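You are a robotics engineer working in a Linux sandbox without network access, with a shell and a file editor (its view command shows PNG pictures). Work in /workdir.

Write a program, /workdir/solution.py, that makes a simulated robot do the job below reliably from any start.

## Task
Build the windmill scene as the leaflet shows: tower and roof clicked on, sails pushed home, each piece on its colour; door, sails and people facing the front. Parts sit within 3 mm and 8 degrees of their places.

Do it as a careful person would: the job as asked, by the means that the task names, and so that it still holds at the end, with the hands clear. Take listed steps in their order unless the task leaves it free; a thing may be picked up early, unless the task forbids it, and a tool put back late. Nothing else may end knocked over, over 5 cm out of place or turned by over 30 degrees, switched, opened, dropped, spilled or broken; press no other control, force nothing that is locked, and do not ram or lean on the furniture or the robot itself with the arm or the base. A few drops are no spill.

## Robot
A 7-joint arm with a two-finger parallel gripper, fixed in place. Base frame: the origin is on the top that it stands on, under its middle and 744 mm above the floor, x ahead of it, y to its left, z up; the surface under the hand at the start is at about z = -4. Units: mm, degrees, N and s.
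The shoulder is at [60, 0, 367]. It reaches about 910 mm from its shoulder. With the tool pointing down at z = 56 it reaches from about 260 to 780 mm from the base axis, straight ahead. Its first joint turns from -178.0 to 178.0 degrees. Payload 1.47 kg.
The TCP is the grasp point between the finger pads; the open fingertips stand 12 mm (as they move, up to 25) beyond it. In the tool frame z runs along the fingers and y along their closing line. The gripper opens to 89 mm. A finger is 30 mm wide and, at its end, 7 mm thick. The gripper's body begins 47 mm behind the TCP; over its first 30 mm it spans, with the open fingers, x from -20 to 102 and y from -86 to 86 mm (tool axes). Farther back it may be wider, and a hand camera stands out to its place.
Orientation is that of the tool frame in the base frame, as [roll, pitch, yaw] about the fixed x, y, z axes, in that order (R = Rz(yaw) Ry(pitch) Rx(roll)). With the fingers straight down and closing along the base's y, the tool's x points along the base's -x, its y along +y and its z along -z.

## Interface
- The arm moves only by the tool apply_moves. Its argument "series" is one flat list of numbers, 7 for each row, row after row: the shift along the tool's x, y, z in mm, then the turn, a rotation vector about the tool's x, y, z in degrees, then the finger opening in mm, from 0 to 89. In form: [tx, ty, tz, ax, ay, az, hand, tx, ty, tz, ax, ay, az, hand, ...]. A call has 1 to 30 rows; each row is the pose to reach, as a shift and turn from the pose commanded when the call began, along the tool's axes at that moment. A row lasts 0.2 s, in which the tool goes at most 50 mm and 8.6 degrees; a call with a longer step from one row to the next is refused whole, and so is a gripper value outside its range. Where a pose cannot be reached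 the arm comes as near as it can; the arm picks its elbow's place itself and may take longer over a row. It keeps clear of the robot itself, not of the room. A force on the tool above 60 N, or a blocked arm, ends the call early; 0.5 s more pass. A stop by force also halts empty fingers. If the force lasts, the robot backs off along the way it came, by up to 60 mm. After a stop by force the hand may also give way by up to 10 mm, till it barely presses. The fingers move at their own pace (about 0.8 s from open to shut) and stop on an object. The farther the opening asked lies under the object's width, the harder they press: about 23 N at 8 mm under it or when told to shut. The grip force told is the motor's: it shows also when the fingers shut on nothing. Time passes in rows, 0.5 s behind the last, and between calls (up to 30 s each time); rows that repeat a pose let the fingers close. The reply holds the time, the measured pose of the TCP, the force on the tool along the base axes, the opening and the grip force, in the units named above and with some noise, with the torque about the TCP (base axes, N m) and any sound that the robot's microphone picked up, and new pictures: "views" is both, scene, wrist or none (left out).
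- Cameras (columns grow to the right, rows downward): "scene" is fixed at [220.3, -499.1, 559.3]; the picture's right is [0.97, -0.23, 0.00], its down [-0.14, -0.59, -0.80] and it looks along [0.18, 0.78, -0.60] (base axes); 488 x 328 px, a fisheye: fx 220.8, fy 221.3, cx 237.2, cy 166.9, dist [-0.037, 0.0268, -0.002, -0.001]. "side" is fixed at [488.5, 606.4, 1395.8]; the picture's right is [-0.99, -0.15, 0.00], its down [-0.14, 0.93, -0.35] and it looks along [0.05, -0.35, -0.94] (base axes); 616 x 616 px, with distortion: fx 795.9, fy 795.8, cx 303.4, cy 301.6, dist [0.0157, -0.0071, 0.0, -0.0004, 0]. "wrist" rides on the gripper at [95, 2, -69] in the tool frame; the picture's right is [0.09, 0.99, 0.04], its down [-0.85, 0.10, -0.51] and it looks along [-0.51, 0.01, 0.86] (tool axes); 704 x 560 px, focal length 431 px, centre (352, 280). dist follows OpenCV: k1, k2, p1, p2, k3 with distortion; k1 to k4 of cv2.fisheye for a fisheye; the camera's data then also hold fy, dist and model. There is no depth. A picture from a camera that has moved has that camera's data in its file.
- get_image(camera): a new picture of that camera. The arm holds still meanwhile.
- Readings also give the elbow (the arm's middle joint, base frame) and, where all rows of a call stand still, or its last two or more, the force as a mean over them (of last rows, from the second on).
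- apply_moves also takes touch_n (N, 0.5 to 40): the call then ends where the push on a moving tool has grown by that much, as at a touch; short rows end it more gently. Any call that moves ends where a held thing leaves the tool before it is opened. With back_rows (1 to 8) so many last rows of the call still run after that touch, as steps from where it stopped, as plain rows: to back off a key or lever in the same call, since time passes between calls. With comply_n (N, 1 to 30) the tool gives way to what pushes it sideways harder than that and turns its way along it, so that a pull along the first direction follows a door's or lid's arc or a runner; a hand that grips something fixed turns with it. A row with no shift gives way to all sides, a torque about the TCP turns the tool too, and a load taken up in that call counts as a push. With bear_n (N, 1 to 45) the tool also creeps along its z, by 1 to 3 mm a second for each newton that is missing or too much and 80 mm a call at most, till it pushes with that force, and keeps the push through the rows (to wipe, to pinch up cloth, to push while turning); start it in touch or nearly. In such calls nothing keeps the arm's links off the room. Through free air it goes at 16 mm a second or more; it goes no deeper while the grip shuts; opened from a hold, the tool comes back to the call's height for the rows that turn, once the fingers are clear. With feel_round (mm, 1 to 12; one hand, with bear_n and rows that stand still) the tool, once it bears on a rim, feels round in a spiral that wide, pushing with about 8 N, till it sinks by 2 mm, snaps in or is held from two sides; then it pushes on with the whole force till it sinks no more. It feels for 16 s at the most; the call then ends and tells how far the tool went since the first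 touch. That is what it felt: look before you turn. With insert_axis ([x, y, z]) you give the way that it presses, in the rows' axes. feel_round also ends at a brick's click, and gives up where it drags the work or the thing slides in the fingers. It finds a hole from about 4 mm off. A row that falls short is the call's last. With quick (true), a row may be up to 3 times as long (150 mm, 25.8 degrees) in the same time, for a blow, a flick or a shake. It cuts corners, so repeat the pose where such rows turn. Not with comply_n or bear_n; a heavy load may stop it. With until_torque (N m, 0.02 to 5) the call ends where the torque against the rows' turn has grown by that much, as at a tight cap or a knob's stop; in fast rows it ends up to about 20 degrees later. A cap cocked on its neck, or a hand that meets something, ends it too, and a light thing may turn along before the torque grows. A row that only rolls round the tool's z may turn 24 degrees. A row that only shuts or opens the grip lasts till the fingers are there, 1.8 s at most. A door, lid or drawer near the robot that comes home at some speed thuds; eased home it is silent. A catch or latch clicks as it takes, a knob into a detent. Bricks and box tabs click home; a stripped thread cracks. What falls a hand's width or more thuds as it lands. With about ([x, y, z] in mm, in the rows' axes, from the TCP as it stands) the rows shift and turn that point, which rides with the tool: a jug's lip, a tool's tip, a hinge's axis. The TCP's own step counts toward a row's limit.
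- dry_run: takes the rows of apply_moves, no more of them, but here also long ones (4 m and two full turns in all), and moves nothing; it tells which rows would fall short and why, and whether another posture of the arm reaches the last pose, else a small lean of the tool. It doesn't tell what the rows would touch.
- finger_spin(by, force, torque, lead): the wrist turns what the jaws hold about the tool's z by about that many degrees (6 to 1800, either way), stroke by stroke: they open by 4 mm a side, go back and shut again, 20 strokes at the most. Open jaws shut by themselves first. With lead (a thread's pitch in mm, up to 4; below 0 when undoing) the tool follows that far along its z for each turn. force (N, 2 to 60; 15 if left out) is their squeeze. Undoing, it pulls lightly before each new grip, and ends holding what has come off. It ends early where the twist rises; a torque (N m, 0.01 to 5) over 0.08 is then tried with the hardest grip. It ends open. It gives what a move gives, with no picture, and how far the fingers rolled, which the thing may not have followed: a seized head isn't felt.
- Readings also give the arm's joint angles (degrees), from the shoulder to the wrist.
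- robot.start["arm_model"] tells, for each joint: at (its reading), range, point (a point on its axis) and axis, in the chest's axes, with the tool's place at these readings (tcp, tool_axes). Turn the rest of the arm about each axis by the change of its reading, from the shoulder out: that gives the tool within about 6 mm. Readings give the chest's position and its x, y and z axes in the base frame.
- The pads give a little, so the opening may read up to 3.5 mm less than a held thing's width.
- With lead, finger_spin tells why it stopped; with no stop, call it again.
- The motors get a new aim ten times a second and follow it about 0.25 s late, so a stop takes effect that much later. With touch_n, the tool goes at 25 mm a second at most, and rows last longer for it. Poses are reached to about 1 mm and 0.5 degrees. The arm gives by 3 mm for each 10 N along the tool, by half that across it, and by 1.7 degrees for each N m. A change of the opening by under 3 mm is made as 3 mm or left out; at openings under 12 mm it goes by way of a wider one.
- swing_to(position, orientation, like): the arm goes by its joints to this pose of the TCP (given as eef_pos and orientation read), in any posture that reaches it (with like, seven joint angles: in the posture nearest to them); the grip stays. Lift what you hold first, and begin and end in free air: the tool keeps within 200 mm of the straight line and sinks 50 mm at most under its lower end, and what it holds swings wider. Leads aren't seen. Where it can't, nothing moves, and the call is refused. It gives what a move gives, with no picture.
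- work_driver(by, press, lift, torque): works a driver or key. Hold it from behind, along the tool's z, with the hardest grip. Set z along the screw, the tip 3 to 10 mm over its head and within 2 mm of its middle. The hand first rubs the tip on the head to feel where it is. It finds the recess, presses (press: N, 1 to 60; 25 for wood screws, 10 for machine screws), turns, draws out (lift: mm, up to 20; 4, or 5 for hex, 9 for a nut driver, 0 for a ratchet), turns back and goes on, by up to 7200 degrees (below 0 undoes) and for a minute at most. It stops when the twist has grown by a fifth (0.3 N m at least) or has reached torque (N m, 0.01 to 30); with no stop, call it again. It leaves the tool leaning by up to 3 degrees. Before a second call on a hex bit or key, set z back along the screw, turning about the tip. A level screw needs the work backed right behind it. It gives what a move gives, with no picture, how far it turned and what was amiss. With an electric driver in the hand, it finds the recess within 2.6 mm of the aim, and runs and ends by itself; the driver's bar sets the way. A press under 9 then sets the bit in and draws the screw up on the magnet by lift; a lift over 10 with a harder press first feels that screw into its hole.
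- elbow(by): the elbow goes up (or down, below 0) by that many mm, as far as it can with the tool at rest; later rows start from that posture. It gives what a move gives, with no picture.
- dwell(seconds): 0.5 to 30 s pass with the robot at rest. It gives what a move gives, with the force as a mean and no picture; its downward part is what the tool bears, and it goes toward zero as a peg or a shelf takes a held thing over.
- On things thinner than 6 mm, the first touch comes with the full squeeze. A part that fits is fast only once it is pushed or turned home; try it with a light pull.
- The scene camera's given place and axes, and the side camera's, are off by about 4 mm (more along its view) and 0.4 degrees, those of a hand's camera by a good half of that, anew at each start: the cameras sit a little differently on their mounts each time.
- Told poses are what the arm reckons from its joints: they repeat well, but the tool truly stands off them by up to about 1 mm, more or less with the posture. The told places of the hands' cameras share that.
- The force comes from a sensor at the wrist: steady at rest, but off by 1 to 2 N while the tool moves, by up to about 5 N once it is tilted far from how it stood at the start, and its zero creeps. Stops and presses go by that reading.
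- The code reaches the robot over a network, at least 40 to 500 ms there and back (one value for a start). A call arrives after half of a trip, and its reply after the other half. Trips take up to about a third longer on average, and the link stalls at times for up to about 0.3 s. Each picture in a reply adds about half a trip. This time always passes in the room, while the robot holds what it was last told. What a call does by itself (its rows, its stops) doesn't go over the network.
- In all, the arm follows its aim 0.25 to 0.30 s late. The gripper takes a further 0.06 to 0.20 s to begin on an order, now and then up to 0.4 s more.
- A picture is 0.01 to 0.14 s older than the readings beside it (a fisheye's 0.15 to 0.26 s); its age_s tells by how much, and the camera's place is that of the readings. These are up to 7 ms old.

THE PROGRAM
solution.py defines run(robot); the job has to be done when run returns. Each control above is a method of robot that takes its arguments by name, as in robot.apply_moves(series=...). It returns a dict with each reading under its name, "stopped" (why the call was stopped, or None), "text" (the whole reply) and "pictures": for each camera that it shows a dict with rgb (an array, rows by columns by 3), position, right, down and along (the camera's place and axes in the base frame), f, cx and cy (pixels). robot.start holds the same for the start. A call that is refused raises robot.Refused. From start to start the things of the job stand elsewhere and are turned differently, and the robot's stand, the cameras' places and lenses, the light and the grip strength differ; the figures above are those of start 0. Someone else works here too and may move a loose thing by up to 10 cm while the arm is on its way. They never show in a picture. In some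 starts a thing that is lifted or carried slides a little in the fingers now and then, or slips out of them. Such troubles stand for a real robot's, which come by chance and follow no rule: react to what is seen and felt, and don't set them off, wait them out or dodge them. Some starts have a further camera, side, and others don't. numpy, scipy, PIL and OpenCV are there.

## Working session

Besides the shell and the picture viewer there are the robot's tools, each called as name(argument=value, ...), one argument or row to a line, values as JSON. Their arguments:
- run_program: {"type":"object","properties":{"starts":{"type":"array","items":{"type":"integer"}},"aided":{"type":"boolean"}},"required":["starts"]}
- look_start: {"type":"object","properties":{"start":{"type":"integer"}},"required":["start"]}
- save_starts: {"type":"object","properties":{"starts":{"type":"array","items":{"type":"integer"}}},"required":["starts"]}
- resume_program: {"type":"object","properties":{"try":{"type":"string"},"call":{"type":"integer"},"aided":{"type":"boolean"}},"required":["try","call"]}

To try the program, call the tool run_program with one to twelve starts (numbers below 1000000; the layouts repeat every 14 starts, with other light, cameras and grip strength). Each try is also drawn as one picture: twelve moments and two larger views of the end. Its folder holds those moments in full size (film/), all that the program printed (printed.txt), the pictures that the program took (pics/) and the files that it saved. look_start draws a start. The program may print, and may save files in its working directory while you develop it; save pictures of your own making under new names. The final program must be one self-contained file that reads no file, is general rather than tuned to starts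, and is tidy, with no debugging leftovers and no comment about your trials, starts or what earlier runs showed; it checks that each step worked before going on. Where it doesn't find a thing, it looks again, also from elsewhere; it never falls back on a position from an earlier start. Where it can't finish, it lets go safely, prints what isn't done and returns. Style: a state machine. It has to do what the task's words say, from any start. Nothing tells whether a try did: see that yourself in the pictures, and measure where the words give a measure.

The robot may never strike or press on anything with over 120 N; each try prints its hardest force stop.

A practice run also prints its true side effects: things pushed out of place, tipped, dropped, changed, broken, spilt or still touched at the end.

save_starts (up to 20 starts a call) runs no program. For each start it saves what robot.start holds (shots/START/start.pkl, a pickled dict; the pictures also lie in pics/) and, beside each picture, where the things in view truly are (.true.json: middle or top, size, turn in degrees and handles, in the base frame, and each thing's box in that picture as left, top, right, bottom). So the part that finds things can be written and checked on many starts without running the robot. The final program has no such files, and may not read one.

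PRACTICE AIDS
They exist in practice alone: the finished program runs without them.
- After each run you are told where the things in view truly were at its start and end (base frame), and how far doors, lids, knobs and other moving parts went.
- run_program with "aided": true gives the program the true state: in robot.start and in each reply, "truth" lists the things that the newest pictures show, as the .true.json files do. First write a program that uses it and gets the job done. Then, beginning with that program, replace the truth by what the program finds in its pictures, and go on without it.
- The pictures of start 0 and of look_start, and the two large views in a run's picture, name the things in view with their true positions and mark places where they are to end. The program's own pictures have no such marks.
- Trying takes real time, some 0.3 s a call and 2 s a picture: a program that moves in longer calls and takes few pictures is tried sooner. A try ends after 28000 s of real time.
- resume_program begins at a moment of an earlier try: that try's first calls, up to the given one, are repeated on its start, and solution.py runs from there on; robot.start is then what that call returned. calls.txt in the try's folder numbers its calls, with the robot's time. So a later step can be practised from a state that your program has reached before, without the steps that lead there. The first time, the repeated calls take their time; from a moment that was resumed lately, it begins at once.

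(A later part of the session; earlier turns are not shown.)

```bash
cd /workdir; ls -la . src exp tools 2>/dev/null | head -100; cat src/00_head.py src/05_paint.py src/10_shape.py
```

```text
.:
total 68
drwxr-xr-x 10 agent agent  4096 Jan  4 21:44 .
drwxr-xr-x 22 root  root   4096 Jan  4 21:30 ..
drwxr-xr-x  2 agent agent  4096 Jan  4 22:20 exp
drwxr-xr-x  2 agent agent  4096 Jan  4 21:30 pics
drwxr-xr-x 29 agent agent  4096 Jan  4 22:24 runs
drwxr-xr-x 36 agent agent  4096 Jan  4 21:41 shots
-rw-r--r--  1 agent agent 21358 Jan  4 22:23 solution.py
drwxr-xr-x  2 agent agent  4096 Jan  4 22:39 src
drwxr-xr-x  3 agent agent  4096 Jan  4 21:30 start0
drwxr-xr-x  2 agent agent  4096 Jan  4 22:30 tmp
drwxr-xr-x  2 agent agent  4096 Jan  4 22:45 tools

exp:
total 52
drwxr-xr-x  2 agent agent 4096 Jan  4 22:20 .
drwxr-xr-x 10 agent agent 4096 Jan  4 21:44 ..
-rw-r--r--  1 agent agent 1171 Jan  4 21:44 e1.py
-rw-r--r--  1 agent agent 2489 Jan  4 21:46 e2.py
-rw-r--r--  1 agent agent 1839 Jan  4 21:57 e3.py
-rw-r--r--  1 agent agent 3731 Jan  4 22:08 e4.py
-rw-r--r--  1 agent agent 2258 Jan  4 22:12 e5.py
-rw-r--r--  1 agent agent 3671 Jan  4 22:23 e6.py
-rw-r--r--  1 agent agent 4569 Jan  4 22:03 kin0.py
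-rw-r--r--  1 agent agent 5350 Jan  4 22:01 kit_dev.py
-rw-r--r--  1 agent agent 3208 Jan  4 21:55 vis_dev.py

src:
total 80
drwxr-xr-x  2 agent agent  4096 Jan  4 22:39 .
drwxr-xr-x 10 agent agent  4096 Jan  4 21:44 ..
-rw-r--r--  1 agent agent  3099 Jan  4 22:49 00_head.py
-rw-r--r--  1 agent agent  2729 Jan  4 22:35 05_paint.py
-rw-r--r--  1 agent agent  8271 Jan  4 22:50 10_shape.py
-rw-r--r--  1 agent agent  7462 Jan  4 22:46 15_kit.py
-rw-r--r--  1 agent agent  9994 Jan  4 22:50 20_view.py
-rw-r--r--  1 agent agent 11169 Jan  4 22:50 30_scene.py
-rw-r--r--  1 agent agent  8535 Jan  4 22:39 40_body.py
-rw-r--r--  1 agent agent  6136 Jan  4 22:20 45_arm.py

tools:
total 92
drwxr-xr-x  2 agent agent 4096 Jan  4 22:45 .
drwxr-xr-x 10 agent agent 4096 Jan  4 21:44 ..
-rw-r--r--  1 agent agent 1046 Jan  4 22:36 baremap.py
-rw-r--r--  1 agent agent 1332 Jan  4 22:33 colplot.py
-rw-r--r--  1 agent agent 1258 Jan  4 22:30 colsamp.py
-rw-r--r--  1 agent agent  710 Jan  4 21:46 crops.py
-rw-r--r--  1 agent agent 1893 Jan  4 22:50 dev.py
-rw-r--r--  1 agent agent 4147 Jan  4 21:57 fitdims.py
-rw-r--r--  1 agent agent  689 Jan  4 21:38 lst.py
-rw-r--r--  1 agent agent  622 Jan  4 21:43 mont.py
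-rw-r--r--  1 agent agent  779 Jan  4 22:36 moved.py
-rw-r--r--  1 agent agent 1621 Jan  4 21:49 ortho.py
-rw-r--r--  1 agent agent  781 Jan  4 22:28 recs.py
-rw-r--r--  1 agent agent  368 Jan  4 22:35 showfit.py
-rw-r--r--  1 agent agent  897 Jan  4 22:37 t1.py
-rw-r--r--  1 agent agent  856 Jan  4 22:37 t2.py
-rw-r--r--  1 agent agent 1044 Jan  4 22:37 t3.py
-rw-r--r--  1 agent agent 2052 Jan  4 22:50 t4.py
-rw-r--r--  1 agent agent  933 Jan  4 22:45 t5.py
-rw-r--r--  1 agent agent  825 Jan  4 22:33 tabplot.py
-rw-r--r--  1 agent agent 3000 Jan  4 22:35 truefit.py
-rw-r--r--  1 agent agent  664 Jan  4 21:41 truthdb.py
"""Builds the windmill scene of the leaflet, seeing with the wrist camera alone.

Lengths are in mm, except those of the kit's parts: these are in kit units (the
hill is 200 long) and the size of a unit is measured on the hill.  A pose is a
4 x 4 matrix.  A part's frame has its origin in the middle of its foot, z along
its axis and its front toward -y.
"""
from collections import Counter, namedtuple
from copy import copy
from functools import cached_property
from itertools import product

import cv2
import numpy as np
from scipy.spatial.transform import Rotation

X, Y, Z = np.eye(3)


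# ---------------------------------------------------------------- geometry

def unit(v):
    v = np.asarray(v, float)
    return v / np.maximum(np.linalg.norm(v, axis=-1, keepdims=True), 1e-12)


def norm(v):
    return np.linalg.norm(v, axis=-1)


def dot(a, b):
    return (a * b).sum(-1)


def shift(offset):
    """The pose, or poses, of a pure translation."""
    offset = np.asarray(offset, float)
    pose = np.tile(np.eye(4), offset.shape[:-1] + (1, 1))
    pose[..., :3, 3] = offset
    return pose


def turn(axis, degrees=1.0):
    """The pose, or poses, of a rotation by the rotation vector axis * degrees."""
    vector = np.asarray(axis, float) * np.asarray(degrees, float)[..., None]
    pose = np.tile(np.eye(4), vector.shape[:-1] + (1, 1))
    matrix = Rotation.from_rotvec(vector.reshape(-1, 3), degrees=True).as_matrix()
    pose[..., :3, :3] = matrix.reshape(vector.shape[:-1] + (3, 3))
    return pose


def inverse(pose):
    return np.linalg.inv(pose)


def origin(pose):
    return pose[..., :3, 3]


def rotate(pose, vectors):
    return vectors @ np.swapaxes(pose[..., :3, :3], -1, -2)


def carry(pose, points):
    """Points of a frame, told in the frame that its pose is given in."""
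    return rotate(pose, points) + (origin(pose)[..., None, :] if np.ndim(points) > 1 else origin(pose))


def turn_of(pose):
    """A pose's rotation vector in degrees."""
    return Rotation.from_matrix(pose[..., :3, :3]).as_rotvec(degrees=True)


def angle_between(a, b):
    return np.degrees(np.arccos(np.clip(dot(unit(a), unit(b)), -1, 1)))


def bearing(v):
    return np.degrees(np.arctan2(v[..., 1], v[..., 0]))


def heading(degrees):
    a = np.radians(degrees)
    return np.stack([np.cos(a), np.sin(a), 0 * a], -1)


def wrap(degrees, period=360):
    return (degrees + period / 2) % period - period / 2


def swivel(a, b):
    """The shortest rotation that takes direction a to direction b."""
    return turn(unit(np.cross(a, b)), angle_between(a, b))


def twisted(pose, twist, pivot):
    """The pose turned about a pivot by twist[3:] and shifted by twist[:3]."""
    return shift(pivot + twist[..., :3]) @ turn(twist[..., 3:]) @ shift(-pivot) @ pose


def tilt_of(pose):
    return angle_between(pose[..., :3, 2], Z)


def lattice(*spans):
    """All points of a grid; each span is (from, to, step)."""
    axes = [np.linspace(a, b, 1 + int(np.ceil((b - a) / step))) for a, b, step in spans]
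    return np.stack(np.meshgrid(*axes, indexing="ij"), -1).reshape(-1, len(spans))


# ---------------------------------------------------------------- colours

# RGB of each paint in a picture that is balanced on the table top.
COLOURS = {
    "table": (80, 100, 92), "plaster": (113, 103, 72), "hollow": (70, 64, 45), "stone": (122, 117, 93),
    "door": (27, 52, 88), "black": (29, 31, 32), "timber": (38, 30, 23), "tile": (108, 55, 38),
    "brass": (48, 43, 17), "axle": (85, 76, 36), "knob": (74, 24, 20), "spar": (56, 41, 31),
    "cloth": (117, 116, 104), "green spot": (26, 54, 31), "green": (24, 42, 25), "brown": (44, 33, 27),
    "red": (80, 26, 28), "yellow": (90, 76, 27), "sacking": (84, 78, 43), "slate": (26, 28, 28),
    "white": (118, 123, 118), "purple": (49, 33, 76), "blue": (24, 42, 82), "water": (30, 50, 67),
    "linen": (86, 86, 76), "skin": (78, 61, 46), "grey": (58, 66, 69), "felt": (35, 33, 31),
    "straw": (127, 112, 61), "bread": (66, 50, 29), "lilac": (78, 70, 101), "jug": (33, 60, 40),
    "paper": (95, 98, 94),
}
PAINT = {name: index for index, name in enumerate(COLOURS)}
TABLE = PAINT["table"]


def tone_of(rgb):
    """Logarithmic brightness, and a tint of red against green and blue against both."""
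    mix = np.float32([[1 / 3, 1, -0.5], [1 / 3, -1, -0.5], [1 / 3, 0, 1]])
    return np.log(np.asarray(rgb, np.float32) + 8) @ mix


TONES = tone_of(list(COLOURS.values()))


def colour_code(rgb):
    """Sorts colours into 16 steps of brightness and 64 x 64 tints, finest near the table's."""
    tone = tone_of(rgb) - TONES[TABLE]
    light = np.clip(11 + 5 * tone[..., 0], 0, 15).astype(np.uint16)
    tint = np.clip(32 + 9 * np.arcsinh(10 * tone[..., 1:]), 0, 63).astype(np.uint16)
    return (light * 64 + tint[..., 0]) * 64 + tint[..., 1]


def likeness_table():
    """How like each paint each coded colour is, from 0 to 1; a last row stands for no paint."""
    steps = np.indices((16, 64, 64), np.float32).reshape(3, -1).T + 0.5
    light, tint = TONES[TABLE, 0] + (steps[:, 0] - 11) / 5, TONES[TABLE, 1:] + np.sinh((steps[:, 1:] - 32) / 9) / 10
    likeness = np.zeros((len(TONES) + 1, len(steps)), np.float32)
    for row, tone in zip(likeness, TONES):
        shade = np.maximum(light - tone[0] - 0.3, 0) / 0.25 + np.maximum(tone[0] - light - 0.6, 0) / 0.35
        strength, hue, off = norm(tone[1:]), unit(tone[1:]), tint - tone[1:]
        row[:] = np.exp(-0.5 * (shade ** 2 + (off @ hue / (0.12 + 0.2 * strength)) ** 2
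                                + (off @ [hue[1], -hue[0]] / (0.09 + 0.16 * strength)) ** 2))
    likeness[TABLE] *= np.exp(-(norm(tint - TONES[TABLE, 1:]) / (0.04 + 1.7 * np.exp(-light))) ** 4)
    return np.where(np.arange(len(likeness))[:, None] == TABLE, likeness, likeness * (1 - likeness[TABLE]))


LIKENESS = likeness_table()

# ---------------------------------------------------------------- shapes

Faces = namedtuple("Faces", "middle normal area paint across along")
Edges = namedtuple("Edges", "middle tangent left_normal right_normal left_paint right_paint convex")


def pick(rows, chosen):
    return type(rows)(*(column[chosen] for column in rows))


def joined(tables):
    return type(tables[0])(*map(np.concatenate, zip(*tables)))


def skin(grid, paints, closed):
    """Faces and edges of a grid of corner points; a closed grid wraps round."""
    across = (grid[1:, 1:] + grid[1:, :-1] - grid[:-1, 1:] - grid[:-1, :-1]) / 2
    along = (grid[1:, 1:] - grid[1:, :-1] + grid[:-1, 1:] - grid[:-1, :-1]) / 2
    middle = (grid[1:, 1:] + grid[1:, :-1] + grid[:-1, 1:] + grid[:-1, :-1]) / 4
    normal = np.cross(across, along)
    area, normal = norm(normal), unit(normal)
    paint = np.broadcast_to([PAINT[name] for name in paints], area.shape)
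    faces = Faces(*(a.reshape(area.size, *a.shape[2:]) for a in (middle, normal, area, paint, across, along)))
    edges = []
    for axis, sense in ((0, 1), (1, -1)):
        corner, n, p = (np.moveaxis(a, axis, 0) for a in (grid, normal, paint))
        if closed and axis == 0:
            corner, n, p = corner[:-1], np.concatenate([n[-1:], n]), np.concatenate([p[-1:], p])
        else:
            bare = np.full_like(p[:1], -1)
            n, p = np.concatenate([-n[:1], n, -n[-1:]]), np.concatenate([bare, p, bare])
        tangent = sense * (corner[:, 1:] - corner[:, :-1])
        convex = dot(np.cross(n[:-1], n[1:]), tangent) > -1e-9
        table = Edges((corner[:, 1:] + corner[:, :-1]) / 2, tangent, n[:-1], n[1:], p[:-1], p[1:], convex)
        edges.append(pick(table, norm(tangent) > 0.2))
    return faces, joined(edges)


def resampled(corners, step):
    """A polyline cut into short pieces: their ends, and the side that each lies on."""
    corners = np.asarray(corners, float)
    counts = np.maximum(1, np.round(norm(np.diff(corners, axis=0)) / step + 0.01)).astype(int)
    ends = [np.linspace(a, b, n, endpoint=False) for a, b, n in zip(corners, corners[1:], counts)]
    return np.vstack(ends + [corners[-1:]]), np.repeat(np.arange(len(counts)), counts)


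def lathe(*profile, at=(0, 0, 0), axis=Z, arc=180, step=1.3):
    """A turned surface: (radius, height) corners from below, with paints named between them."""
    corners, paints = [], []
    for item in profile:
        if isinstance(item, str):
            paint = item
        else:
            corners.append(item)
            paints.append(paint)
    line, side = resampled(corners, step)
    count = max(2, round(arc / 180 * max(12, 8 * round(line[:, 0].max() * 0.77 / step))))
    spokes = heading(np.linspace(-90 - arc, -90 + arc, count + 1))
    grid = spokes[:, None] * line[:, :1] + Z * line[:, 1:]
    return skin(carry(shift(at) @ swivel(Z, axis), grid), np.array(paints[1:])[side], arc == 180)


def rod(paint, a, b, radius):
    length = norm(np.subtract(b, a))
    return lathe(paint, (0, 0), (radius, 0), (radius, length), (0, length), at=a, axis=np.subtract(b, a))


def sheet(paint, corner, across, along, step=1.5):
    """A flat rectangle that faces along across x along."""
    u, v = (np.linspace(0, 1, 1 + max(1, round(norm(side) / step + 0.01))) for side in (across, along))
    return skin(np.add(corner, u[:, None, None] * across + v[:, None] * np.asarray(along)), [paint], False)


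def globe(count):
    """Directions spread evenly all round."""
    z = (1 - (2 * np.arange(count) + 1) / count)[:, None]
    return heading(137.508 * np.arange(count)) * np.sqrt(1 - z * z) + z * Z


SIGHTS = globe(150)


class Shape:
    """What a thing looks like above the depth it is sunk to: coloured patches, edges, and cells that block the view."""

    def __init__(self, skins, scale, sunk=-1):
        faces, edges = (joined(tables) for tables in zip(*skins))
        faces = faces._replace(middle=scale * faces.middle, across=scale * faces.across, along=scale * faces.along)
        edges = edges._replace(middle=scale * edges.middle, tangent=scale * edges.tangent)
        self.edges = pick(edges, edges.middle[:, 2] > scale * sunk)
        self.patches = self.thinned(pick(faces, faces.middle[:, 2] > scale * sunk))
        self.pieces = [scale * piece.middle[(piece.middle @ SIGHTS.T).argmax(0)] for piece, _ in skins]
        self.hull = faces.middle[np.unique(np.round(faces.middle / 3), axis=0, return_index=True)[1]]
        self.cell = cell = scale / 2
        self.low = faces.middle.min(0) - 8 * cell
        self.cells = np.full(((faces.middle.max(0) - self.low) / cell + 9).astype(int), -1, np.int8)
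        grid = np.linspace(-0.5, 0.5, 2 + int(1.3 * max(norm(faces.across).max(), norm(faces.along).max()) / cell))
        for u, v, depth in product(grid, grid, (2.2, 1.1)):
            inside = faces.middle + u * faces.across + v * faces.along - depth * cell * faces.normal
            self.cells.flat[self.cell_of(inside.T)] = faces.paint
        self.march = cell * np.arange(1, min(max(self.cells.shape), 110), 1.2)

    @staticmethod
    def thinned(faces):
        """A sample of the faces in which small coloured areas weigh more than their share."""
        random, sample = np.random.default_rng(0), []
        for paint in np.unique(faces.paint):
            own = pick(faces, faces.paint == paint)
            weight = (own.area.sum() / faces.area.sum()) ** 0.6
            count = int(40 + 300 * weight)
            chosen = random.choice(len(own.area), count, p=own.area / own.area.sum())
            sample.append(pick(own, chosen)._replace(area=np.full(count, weight / count)))
        return joined(sample)

    def cell_of(self, coordinates):
        index = [((values - low) / self.cell).astype(int) for values, low in zip(coordinates, self.low)]
        return np.ravel_multi_index(index, self.cells.shape, mode="clip")

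    def paint_met(self, starts, directions):
        """The first paint that each ray meets, or -1."""
        met = self.cells.take(self.cell_of(a[:, None] + np.outer(b, self.march) for a, b in zip(starts.T, directions.T)))
        return met[np.arange(len(met)), (met >= 0).argmax(1)]

    def patches_seen(self, eye, patches):
        """Those of the patches that an eye sees, with their areas foreshortened."""
        to_eye = unit(eye - patches.middle)
        facing = dot(to_eye, patches.normal)
        seen = pick(patches._replace(area=patches.area * facing), facing > 0.2)
        return pick(seen, self.paint_met(seen.middle + self.cell * seen.normal, to_eye[facing > 0.2]) < 0)

    @cached_property
    def samples(self):
        """For each of the sights, the places and paints of some patches that are in view from there."""
        random, places, paints = np.random.default_rng(0), [], []
        for sight in SIGHTS:
            seen = self.patches_seen(1e4 * sight, self.patches)
            seen = seen if len(seen.area) else self.patches
            share = np.cumsum(seen.area) / seen.area.sum()
            chosen = np.searchsorted(share, (random.permutation(90) + 0.5) / 90)
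            places.append(seen.middle[chosen])
            paints.append(seen.paint[chosen])
        return np.float32(places), np.array(paints)

    def outline_seen(self, eye):
        """The edges at which an eye sees the colour change, and the paints to their left and right."""
        e = self.edges
        to_eye = unit(eye - e.middle)
        left = np.where(dot(e.left_normal, to_eye) > 0, e.left_paint, -1)
        right = np.where(dot(e.right_normal, to_eye) > 0, e.right_paint, -1)
        index = np.flatnonzero((left != right) & (e.convex | (np.minimum(left, right) >= 0)))
        e, to_eye, left, right = pick(e, index), to_eye[index], left[index], right[index]
        side = (left < 0).astype(float) - (right < 0)
        outward = unit(unit(np.cross(to_eye, e.tangent)) * side[:, None] + (e.left_normal + e.right_normal) / 4)
        probe = e.middle + 1.3 * self.cell * outward
        behind = self.paint_met(probe, -to_eye)
        left, right = np.where(left < 0, behind, left), np.where(right < 0, behind, right)
        seen = (self.paint_met(probe + self.cell * to_eye, to_eye) < 0) & (left != right)
        return index[seen], left[seen], right[seen]
```

```bash
cd /workdir; cat src/15_kit.py
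```

```text
# ---------------------------------------------------------------- the kit

HILL_TOP, SPOT_FLOOR, SOCKET_FLOOR = 14, 9.9, 6
SOCKET = (-36.5, 20.5)
SPOTS = {
    "left cypress": ((-80.9, 29.3), "green spot"), "right cypress": ((80.9, 29.3), "green spot"),
    "drummer": ((45.7, 29.3), "red"), "shepherd": ((10.5, 29.3), "brown"),
    "sack": ((-80.9, -29.3), "yellow"), "well": ((65.6, -1.1), "slate"),
    "water carrier": ((80.9, -29.3), "blue"), "lavender seller": ((45.7, -29.3), "purple"),
    "miller": ((10.5, -29.3), "white"),
}
BASE = ((0, 0), (7.5, 0), (8, 0.6), (8, 4.5), (7.4, 5))


def hill_skins():
    long, wide, corner = 90.7, 38.6, 9.3
    rim = [[x, y, 90 * i + a] for i, (x, y) in enumerate([(long, wide), (-long, wide), (-long, -wide), (long, -wide)])
           for a in range(0, 91, 15)] + [[long, wide, 360]]
    rim = resampled(np.multiply(rim, [1, 1, 0.1]), 2.5)[0]
    flank = np.array([(0, 0), (0, 3), (0, 6), (0, 9), (0, 13.8), (-0.2, HILL_TOP)])
    grid = (rim * [1, 1, 0])[:, None] + heading(10 * rim[:, 2])[:, None] * (corner + flank[:, :1]) + Z * flank[:, 1:]
    skins = [skin(grid, ["plaster"], True)]
    top, edges = sheet("plaster", (-95, -44, HILL_TOP), 190 * X, 88 * Y, step=0.8)
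    hollows = [(SOCKET, "hollow", 13.6, SOCKET_FLOOR)] + [(at, paint, 8.4, SPOT_FLOOR) for at, paint in SPOTS.values()]
    for at, paint, radius, floor in hollows:
        top = pick(top, norm(top.middle[:, :2] - at) > radius + 0.7)
        skins.append(lathe("plaster", (radius + 1, HILL_TOP), (radius, HILL_TOP), (radius, floor),
                           paint, (0, floor), at=(*at, 0)))
    return skins + [(top, pick(edges, slice(0)))]


def tower_skins():
    return [lathe("stone", (0, 0), (12.5, 0), (12.9, 0.8), (12.9, 7), (17, 7), (15.5, 73), (10.7, 73),
                  "hollow", (10.5, 65), (0, 65)),
            lathe("door", (17.2, 7.6), (16.8, 29.1), arc=20.8),
            lathe("black", (16.3, 45.7), (16.1, 54.8), arc=12.7)]


def roof_skins():
    return [lathe("timber", (0, 0), (9.6, 0), (10, 0.8), (10, 6), (15.7, 6.2), (15.8, 20.8),
                  "tile", (17.6, 21.1), (17.6, 21.5), (0.8, 40.6), (0, 41)),
            lathe("brass", (5, 0), (3.8, 0), "timber", (0, 0), at=(0, -15.9, 13.6), axis=-Y, step=0.8)]


def sails_skins():
    skins = [lathe("axle", (0, 0), (2.7, 0), (2.7, 22), "knob", (4.7, 22.1), (4.6, 26), (5.7, 26.3), (5.6, 39.5),
                   (2.6, 42), (0, 42))]
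    for angle in range(45, 360, 90):
        out, side = heading(angle), heading(angle + 90)
        skins += [rod("spar", 5 * out + 28.6 * Z, 48 * out + 28.6 * Z, 1.3),
                  sheet("cloth", 15 * out + 1.2 * side + 28.5 * Z, 33.2 * out, 11.8 * side)]
    return skins


def cypress_skins():
    return [lathe("green spot", *BASE, (2.4, 5), (2.4, 8),
                  "green", (4, 8), (7.2, 13.8), (7.8, 27.8), (6.8, 43.4), (3.5, 57.1), (0.6, 65.3), (0, 65.6))]


def sack_skins():
    return [lathe("yellow", *BASE, "sacking", (7.5, 8), (7.5, 17.4), (3, 22.6), (4.7, 26.8), (0, 27))]


def well_skins():
    return [lathe("slate", *BASE[:3], (7.8, 17.1), (7.3, 17.4), (5.8, 17.5), (5.7, 15.9), "water", (0, 15.5))]


def figure_skins(coat, legs, hat, brim, *load):
    """A clay figure: a man, or without legs a woman, with a load in the hands."""
    skins = [lathe(coat, *BASE, (0, 5))]
    if legs:
        skins += [lathe(legs, (2.6, 5), (2.4, 15.4), at=(side * 3.1, 0, 0)) for side in (-1, 1)]
        skins += [lathe(coat, (0, 15.4), (6.7, 15.6), (6.2, 22), (6.1, 30.3), (3.2, 33.7))]
    else:
        skins += [lathe(coat, (6.9, 5), (6.8, 16), (5.5, 22), (5.7, 30.3), (3.2, 33.7)),
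                  lathe("linen", (7.2, 8.4), (7.1, 16), (6.3, 20.5), arc=43)]
    skins += [lathe("skin", (2.7, 33.4), (3.5, 35), (3.8, 38),
                    hat, (brim, 37.9), (brim, 38.7), (3.5, 38.8), (2.9, 42), (0, 42))]
    for side in (-1, 1):
        elbow, hand = (side * 5.9, -2.8, 24), (side * 3.4, -6.2, 23.3)
        skins += [rod(coat, (side * 5.3, 0, 29.5), elbow, 1.8), rod(coat, elbow, hand, 1.6),
                  lathe("skin", (0, -1.8), (1.6, -0.8), (1.6, 0.8), (0, 1.8), at=hand)]
    return skins + [lathe(*load, at=(0, -7.3, 0))]


FIGURES = {
    "drummer": ("red", "linen", "black", 5.5, "blue", (0, 15), (3, 16.2), (3.1, 21.5), "linen", (3.6, 22), (0, 22)),
    "shepherd": ("brown", "slate", "felt", 5.9, "white", (0, 18), (1.9, 19), (3.3, 22), (2.3, 24.5), (0, 25.4)),
    "water carrier": ("blue", None, "white", 4.1,
                      "jug", (0, 17), (1.7, 17.4), (3.1, 20.8), (1.4, 24.5), (1.9, 26.2), (0, 26.5)),
    "lavender seller": ("purple", None, "straw", 6.4,
                        "bread", (0, 16.5), (2.3, 18), (2.9, 22), "lilac", (3.2, 23.5), (3, 25.5), (0, 26.5)),
    "miller": ("white", "grey", "white", 3.9, "bread", (0, 17), (1.7, 18), (3, 21), (1.8, 25.5), (0, 26.6)),
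}


class Kind:
    """A sort of part.  It is described in kit units and keeps its measures in mm.

    paints, middle: its main paints, and the height at which they are looked for
    tilts: the ways it can rest; period: the turn after which it looks the same, 0 if it is round
    sunk: how deep it goes into its seat; holds: how far down the fingertips may reach, best first
    marks: the paint of its back, then the paints that only its front has
    """

    def __init__(self, scale, skins, paints, middle, tilts, period, sunk, holds=(), marks=()):
        self.shape, self.seated = Shape(skins, scale), Shape(skins, scale, sunk) if sunk else None
        self.paints, self.marks = ([PAINT[name] for name in names] for names in (paints, marks))
        self.middle, self.sunk, self.holds = scale * middle * Z, scale * sunk, scale * np.array(holds)
        self.period, self.hull = period, self.shape.hull
        self.height, self.radius = self.hull[:, 2].max(), norm(self.hull[:, :2]).max()
        self.rests = [self.resting(tilt) for tilt in tilts]

    def resting(self, tilt):
        """The poses in which it rests at this tilt, with its middle over the origin."""
        step = 15 if self.period == 90 or not tilt else 45
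        yaw, roll = lattice((0, 345 if tilt else 0, 15), (0, max(self.period - step, 0), step)).T
        poses = turn(Z, yaw) @ turn(Y, tilt) @ turn(Z, roll) @ shift(-self.middle)
        return shift(-carry(poses, self.hull)[..., 2].min(1)[:, None] * Z) @ poses


def hill_kind(scale):
    return Kind(scale, hill_skins(), ["plaster"], HILL_TOP, [0], 360, 0)


def part_kinds(scale):
    depth = HILL_TOP - SPOT_FLOOR
    cypress = Kind(scale, cypress_skins(), ["green"], 30, [0, 90], 0, depth, [20, 28])
    kinds = {
        "tower": Kind(scale, tower_skins(), ["stone"], 38, [0, 91], 360, 6.9, [38, 46], ["stone", "door", "black"]),
        "roof": Kind(scale, roof_skins(), ["tile"], 25, [0, 46, 83, 131], 360, 6, [11], ["timber", "brass"]),
        "sails": Kind(scale, sails_skins(), ["knob"], 35, [0, 36, 160], 90, 22, [31.5, 33]),
        "left cypress": cypress, "right cypress": cypress,
        "sack": Kind(scale, sack_skins(), ["sacking"], 13, [0, 92], 0, depth, [8, 12]),
        "well": Kind(scale, well_skins(), ["slate", "water"], 9, [0, 90], 0, depth, [8, 11]),
    }
    for name, looks in FIGURES.items():
        coat, legs, _, _, load = looks[:5]
        marks = [coat, load] if legs else [coat, load, "linen"]
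        kinds[name] = Kind(scale, figure_skins(*looks), [coat], 22, [0, 93], 360, depth, [20, 27], marks)
    return kinds
```

```bash
cd /workdir; cat src/20_view.py
```

```text
# ---------------------------------------------------------------- pictures

Matches = namedtuple("Matches", "point pixel normal length merit")
Fit = namedtuple("Fit", "numbers doubt support")
Sighting = namedtuple("Sighting", "pose quality")


def camera_pose(picture):
    pose = shift(picture["position"])
    pose[:3, :3] = Rotation.from_matrix(np.stack([picture[k] for k in ("right", "down", "along")], 1)).as_matrix()
    return pose


class View:
    """One picture of the wrist camera.  Its methods take points in the camera's frame."""

    def __init__(self, camera, picture, opening):
        self.camera, self.told, self.rgb = camera, camera_pose(picture), picture["rgb"]
        self.focal, self.centre = picture["f"], np.array([picture["cx"], picture["cy"]]) - 0.5
        self.tool = self.told @ inverse(camera.mount)
        self.clear = np.pad(np.ones(np.subtract(self.rgb.shape[:2], 6), np.uint8), 3)
        for box in finger_boxes(opening):
            self.cover(carry(inverse(self.pose) @ self.tool, box_corners(box)))

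    @property
    def pose(self):
        return self.told @ self.camera.fix

    @cached_property
    def codes(self):
        return colour_code(cv2.GaussianBlur(np.float32(self.rgb), (0, 0), 0.8) * np.float32(self.camera.gain))

    def pixels(self, points):
        return self.centre + self.focal * points[..., :2] / np.maximum(points[..., 2:], 1)

    def cover(self, points):
        """Marks the outline of a convex thing as telling nothing about what is looked for."""
        if points[:, 2].min() > 5:
            cv2.fillConvexPoly(self.clear, cv2.convexHull(np.int32(np.round(self.pixels(points)))), 0)

    def behind(self, things):
        """This view with things, pairs of a shape and its pose, covered."""
        self.codes
        view = copy(self)
        view.clear = self.clear.copy()
        for shape, pose in things:
            for piece in shape.pieces:
                view.cover(carry(inverse(self.pose) @ pose, piece))
        view.clear = cv2.erode(view.clear, np.ones((5, 5), np.uint8))
        return view

    def index(self, points):
        """The numbers of the pixels that show these points; beyond the border, those of the border."""
        zoom = self.focal / np.maximum(points[..., 2], 1)
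        column, row = (np.clip(points[..., i] * zoom + float(self.centre[i] + 0.5), 0, count - 1).astype(np.int32)
                       for i, count in enumerate(self.clear.shape[::-1]))
        return row * self.clear.shape[1] + column

    def shows(self, points):
        return self.clear.take(self.index(points)) > 0

    def sample(self, points, paint):
        """Whether each point is in clear view, and how like the paint it looks."""
        index = self.index(points)
        clear = self.clear.take(index)
        return clear, clear * LIKENESS[paint, self.codes.take(index)]

    def match_outline(self, shape, frame, reach):
        """For each outline edge in view, the best fitting change of colour within reach pixels of it."""
        index, left, right = shape.outline_seen(origin(inverse(frame)))
        point, tangent = shape.edges.middle[index], shape.edges.tangent[index]
        pixel = self.pixels(carry(frame, point))
        run = self.pixels(carry(frame, point + tangent / 2)) - self.pixels(carry(frame, point - tangent / 2))
        shown = self.shows(carry(frame, point)) & (norm(run) > 0.1)
        point, left, right, pixel, run = (a[shown] for a in (point, left, right, pixel, run))
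        normal, length = unit(run)[:, ::-1] * [-1, 1], np.minimum(norm(run), 4)
        if not len(point):
            return Matches(point, pixel, normal, length, length)
        steps = np.arange(-reach - 2, reach + 2.1, 0.5)
        line = pixel[:, None] + steps[:, None] * normal[:, None]
        colour = np.mean([cv2.remap(self.rgb, np.float32(line + k * unit(run)[:, None]), None, cv2.INTER_LINEAR)
                          for k in (-1, 0, 1)], 0, np.float32) * np.float32(self.camera.gain)
        change = colour[:, 5:-1] - colour[:, 1:-5]
        shade = unit(colour[:, 3:-3] + 4)
        slope = norm(2 * change - 1.55 * shade * dot(change, shade)[..., None])
        before, here, after = slope[:, :-2], slope[:, 1:-1], slope[:, 2:]
        contrast = here / (colour[:, 4:-4].mean(2) + 25)
        code, agreement = colour_code(colour), 0
        for paint, own, other in ((left, code[:, :-8], code[:, 8:]), (right, code[:, 8:], code[:, :-8])):
            agreement = agreement + LIKENESS[paint[:, None], own] * (1 - 0.8 * LIKENESS[paint[:, None], other])
        agreement /= ((left >= 0).astype(int) + (right >= 0))[:, None]
        merit = (here >= before) * (here > after) * contrast ** 2 / (contrast ** 2 + 0.12 ** 2) * np.sqrt(0.02 + agreement)
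        row, best = np.arange(len(point)), (merit * np.exp(-0.5 * (steps[4:-4] / reach) ** 2)).argmax(1)
        before, here, after = before[row, best], here[row, best], after[row, best]
        fine = np.clip(0.25 * (after - before) / np.maximum(2 * here - before - after, 1e-6), -0.25, 0.25)
        return Matches(point, pixel + (steps[4:-4][best] + fine)[:, None] * normal, normal, length, merit[row, best])


def fit_outline(shape, views, frames_for, spread, reaches):
    """Finds the numbers for which frames_for(numbers), the shape's frames in the cameras, suit the pictures.

    The numbers are expected within their spread of zero, but clear pictures overrule that.
    """
    spread = np.asarray(spread, float)
    numbers = np.zeros(len(spread))
    for reach in reaches:
        frames = frames_for(numbers)
        slopes = np.array([(frames_for(numbers + step) - frames) / 1e-4 for step in 1e-4 * np.eye(len(spread))])
        matches = [view.match_outline(shape, frame, reach) for view, frame in zip(views, frames)]
        rows, misses = [], []
        for view, frame, slope, match in zip(views, frames, slopes.swapaxes(0, 1), matches):
            local = carry(frame, match.point)
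            pull = np.c_[match.normal, -dot(match.normal, local[:, :2]) / local[:, 2]] * view.focal / local[:, 2:]
            rows.append(dot(carry(slope, match.point), pull).T)
            misses.append(dot(match.pixel - view.pixels(local), match.normal))
        rows, misses, match = np.vstack(rows), np.concatenate(misses), joined(matches)
        step = 0 * numbers
        for tolerance in np.maximum(reach / np.arange(2, 8), 0.5):
            trust = match.length * match.merit / (1 + ((misses - rows @ step) / tolerance) ** 2)
            prior = 4 / (spread ** 2 + (numbers + step) ** 2 / 4)
            information = (rows.T * trust) @ rows + np.diag(prior)
            step = np.linalg.solve(information, (rows.T * trust) @ misses - prior * numbers)
        numbers = numbers + step
    support = match.length * match.merit @ np.exp(-0.5 * (misses - rows @ step) ** 2) / (match.length.sum() + 20)
    return Fit(numbers, 2 * np.sqrt(np.diag(inverse(information))), support)


SPOKES = np.float32(heading(np.arange(0, 360, 30))[:, :2])


def resemblance(shape, views, poses):
    """How well the pictures agree with each pose, from 0 to 1: the right paints within the outline, and not round it."""
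    total, weight = np.zeros((2, len(poses)))
    for view in views:
        frames = np.float32(inverse(view.pose) @ poses)
        sight = (np.einsum("ni,nij->nj", origin(frames), frames[:, :3, :3]) @ SIGHTS.T).argmin(1)
        places, paints = (table[sight] for table in shape.samples)
        points = carry(frames, places)
        clear, like = view.sample(points, paints)
        rim = np.arange(len(poses))[:, None], (SPOKES @ view.pixels(points).swapaxes(1, 2)).argmax(2)
        spill = view.sample(points[rim] + np.pad(7 * SPOKES, ((0, 0), (0, 1))), paints[rim])
        total += like.mean(1) * (1 - 0.8 * spill[1].sum(1) / (spill[0].sum(1) + 1))
        weight += clear.mean(1)
    return total / np.maximum(weight, 0.7)


def sight(shape, views, pose, pivot, spread, reaches=(5, 3, 2)):
    """The pose near this one that suits the pictures best, and how well they bear out its outline and paints."""
    if not views:
        return Sighting(pose, 0)
    cameras = inverse(np.array([view.pose for view in views]))
    fit = fit_outline(shape, views, lambda twist: cameras @ twisted(pose, twist, pivot), spread, reaches)
    pose = twisted(pose, fit.numbers, pivot)
    return Sighting(pose, np.sqrt(fit.support * resemblance(shape, views, pose[None])[0]))


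def climb(shape, views, poses, middle, jitter):
    """Improves the best of some poses by ever smaller random steps.  Gives the best found, and its resemblance."""
    random, scores = np.random.default_rng(0), resemblance(shape, views, poses)
    for count, size in ((8, 1), (8, 0.8), (5, 0.6), (3, 0.45), (2, 0.3), (1, 0.2)):
        best = np.resize(poses[np.argsort(-scores)[:count]], (120 // count, count, 4, 4))
        twists = size * np.multiply(jitter, random.normal(size=best.shape[:2] + (6,)))
        twists[0] = 0
        tried = twisted(best, twists, carry(best, middle))
        scores = resemblance(shape, views, tried.reshape(-1, 4, 4)).reshape(-1, count)
        poses, scores = tried[scores.argmax(0), np.arange(count)], scores.max(0)
    return poses[0], scores[0]


def front_evidence(kind, views, poses):
    """For each pose, how far the pictures show the marks of the front just where they would be."""
    patches = pick(kind.shape.patches, np.isin(kind.shape.patches.paint, kind.marks[1:]))
    evidence = np.zeros((len(poses), len(views)))
    for (row, pose), (column, view) in product(enumerate(poses), enumerate(views)):
        frame = inverse(view.pose) @ pose
        seen = kind.shape.patches_seen(origin(inverse(frame)), patches)
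        clear, like = view.sample(carry(frame, seen.middle), seen.paint)
        plain = view.sample(carry(frame, seen.middle), kind.marks[0])[1]
        evidence[row, column] = seen.area @ (like * like / (like + plain + 0.05) - 0.35 * clear) / patches.area.sum()
    return evidence
```

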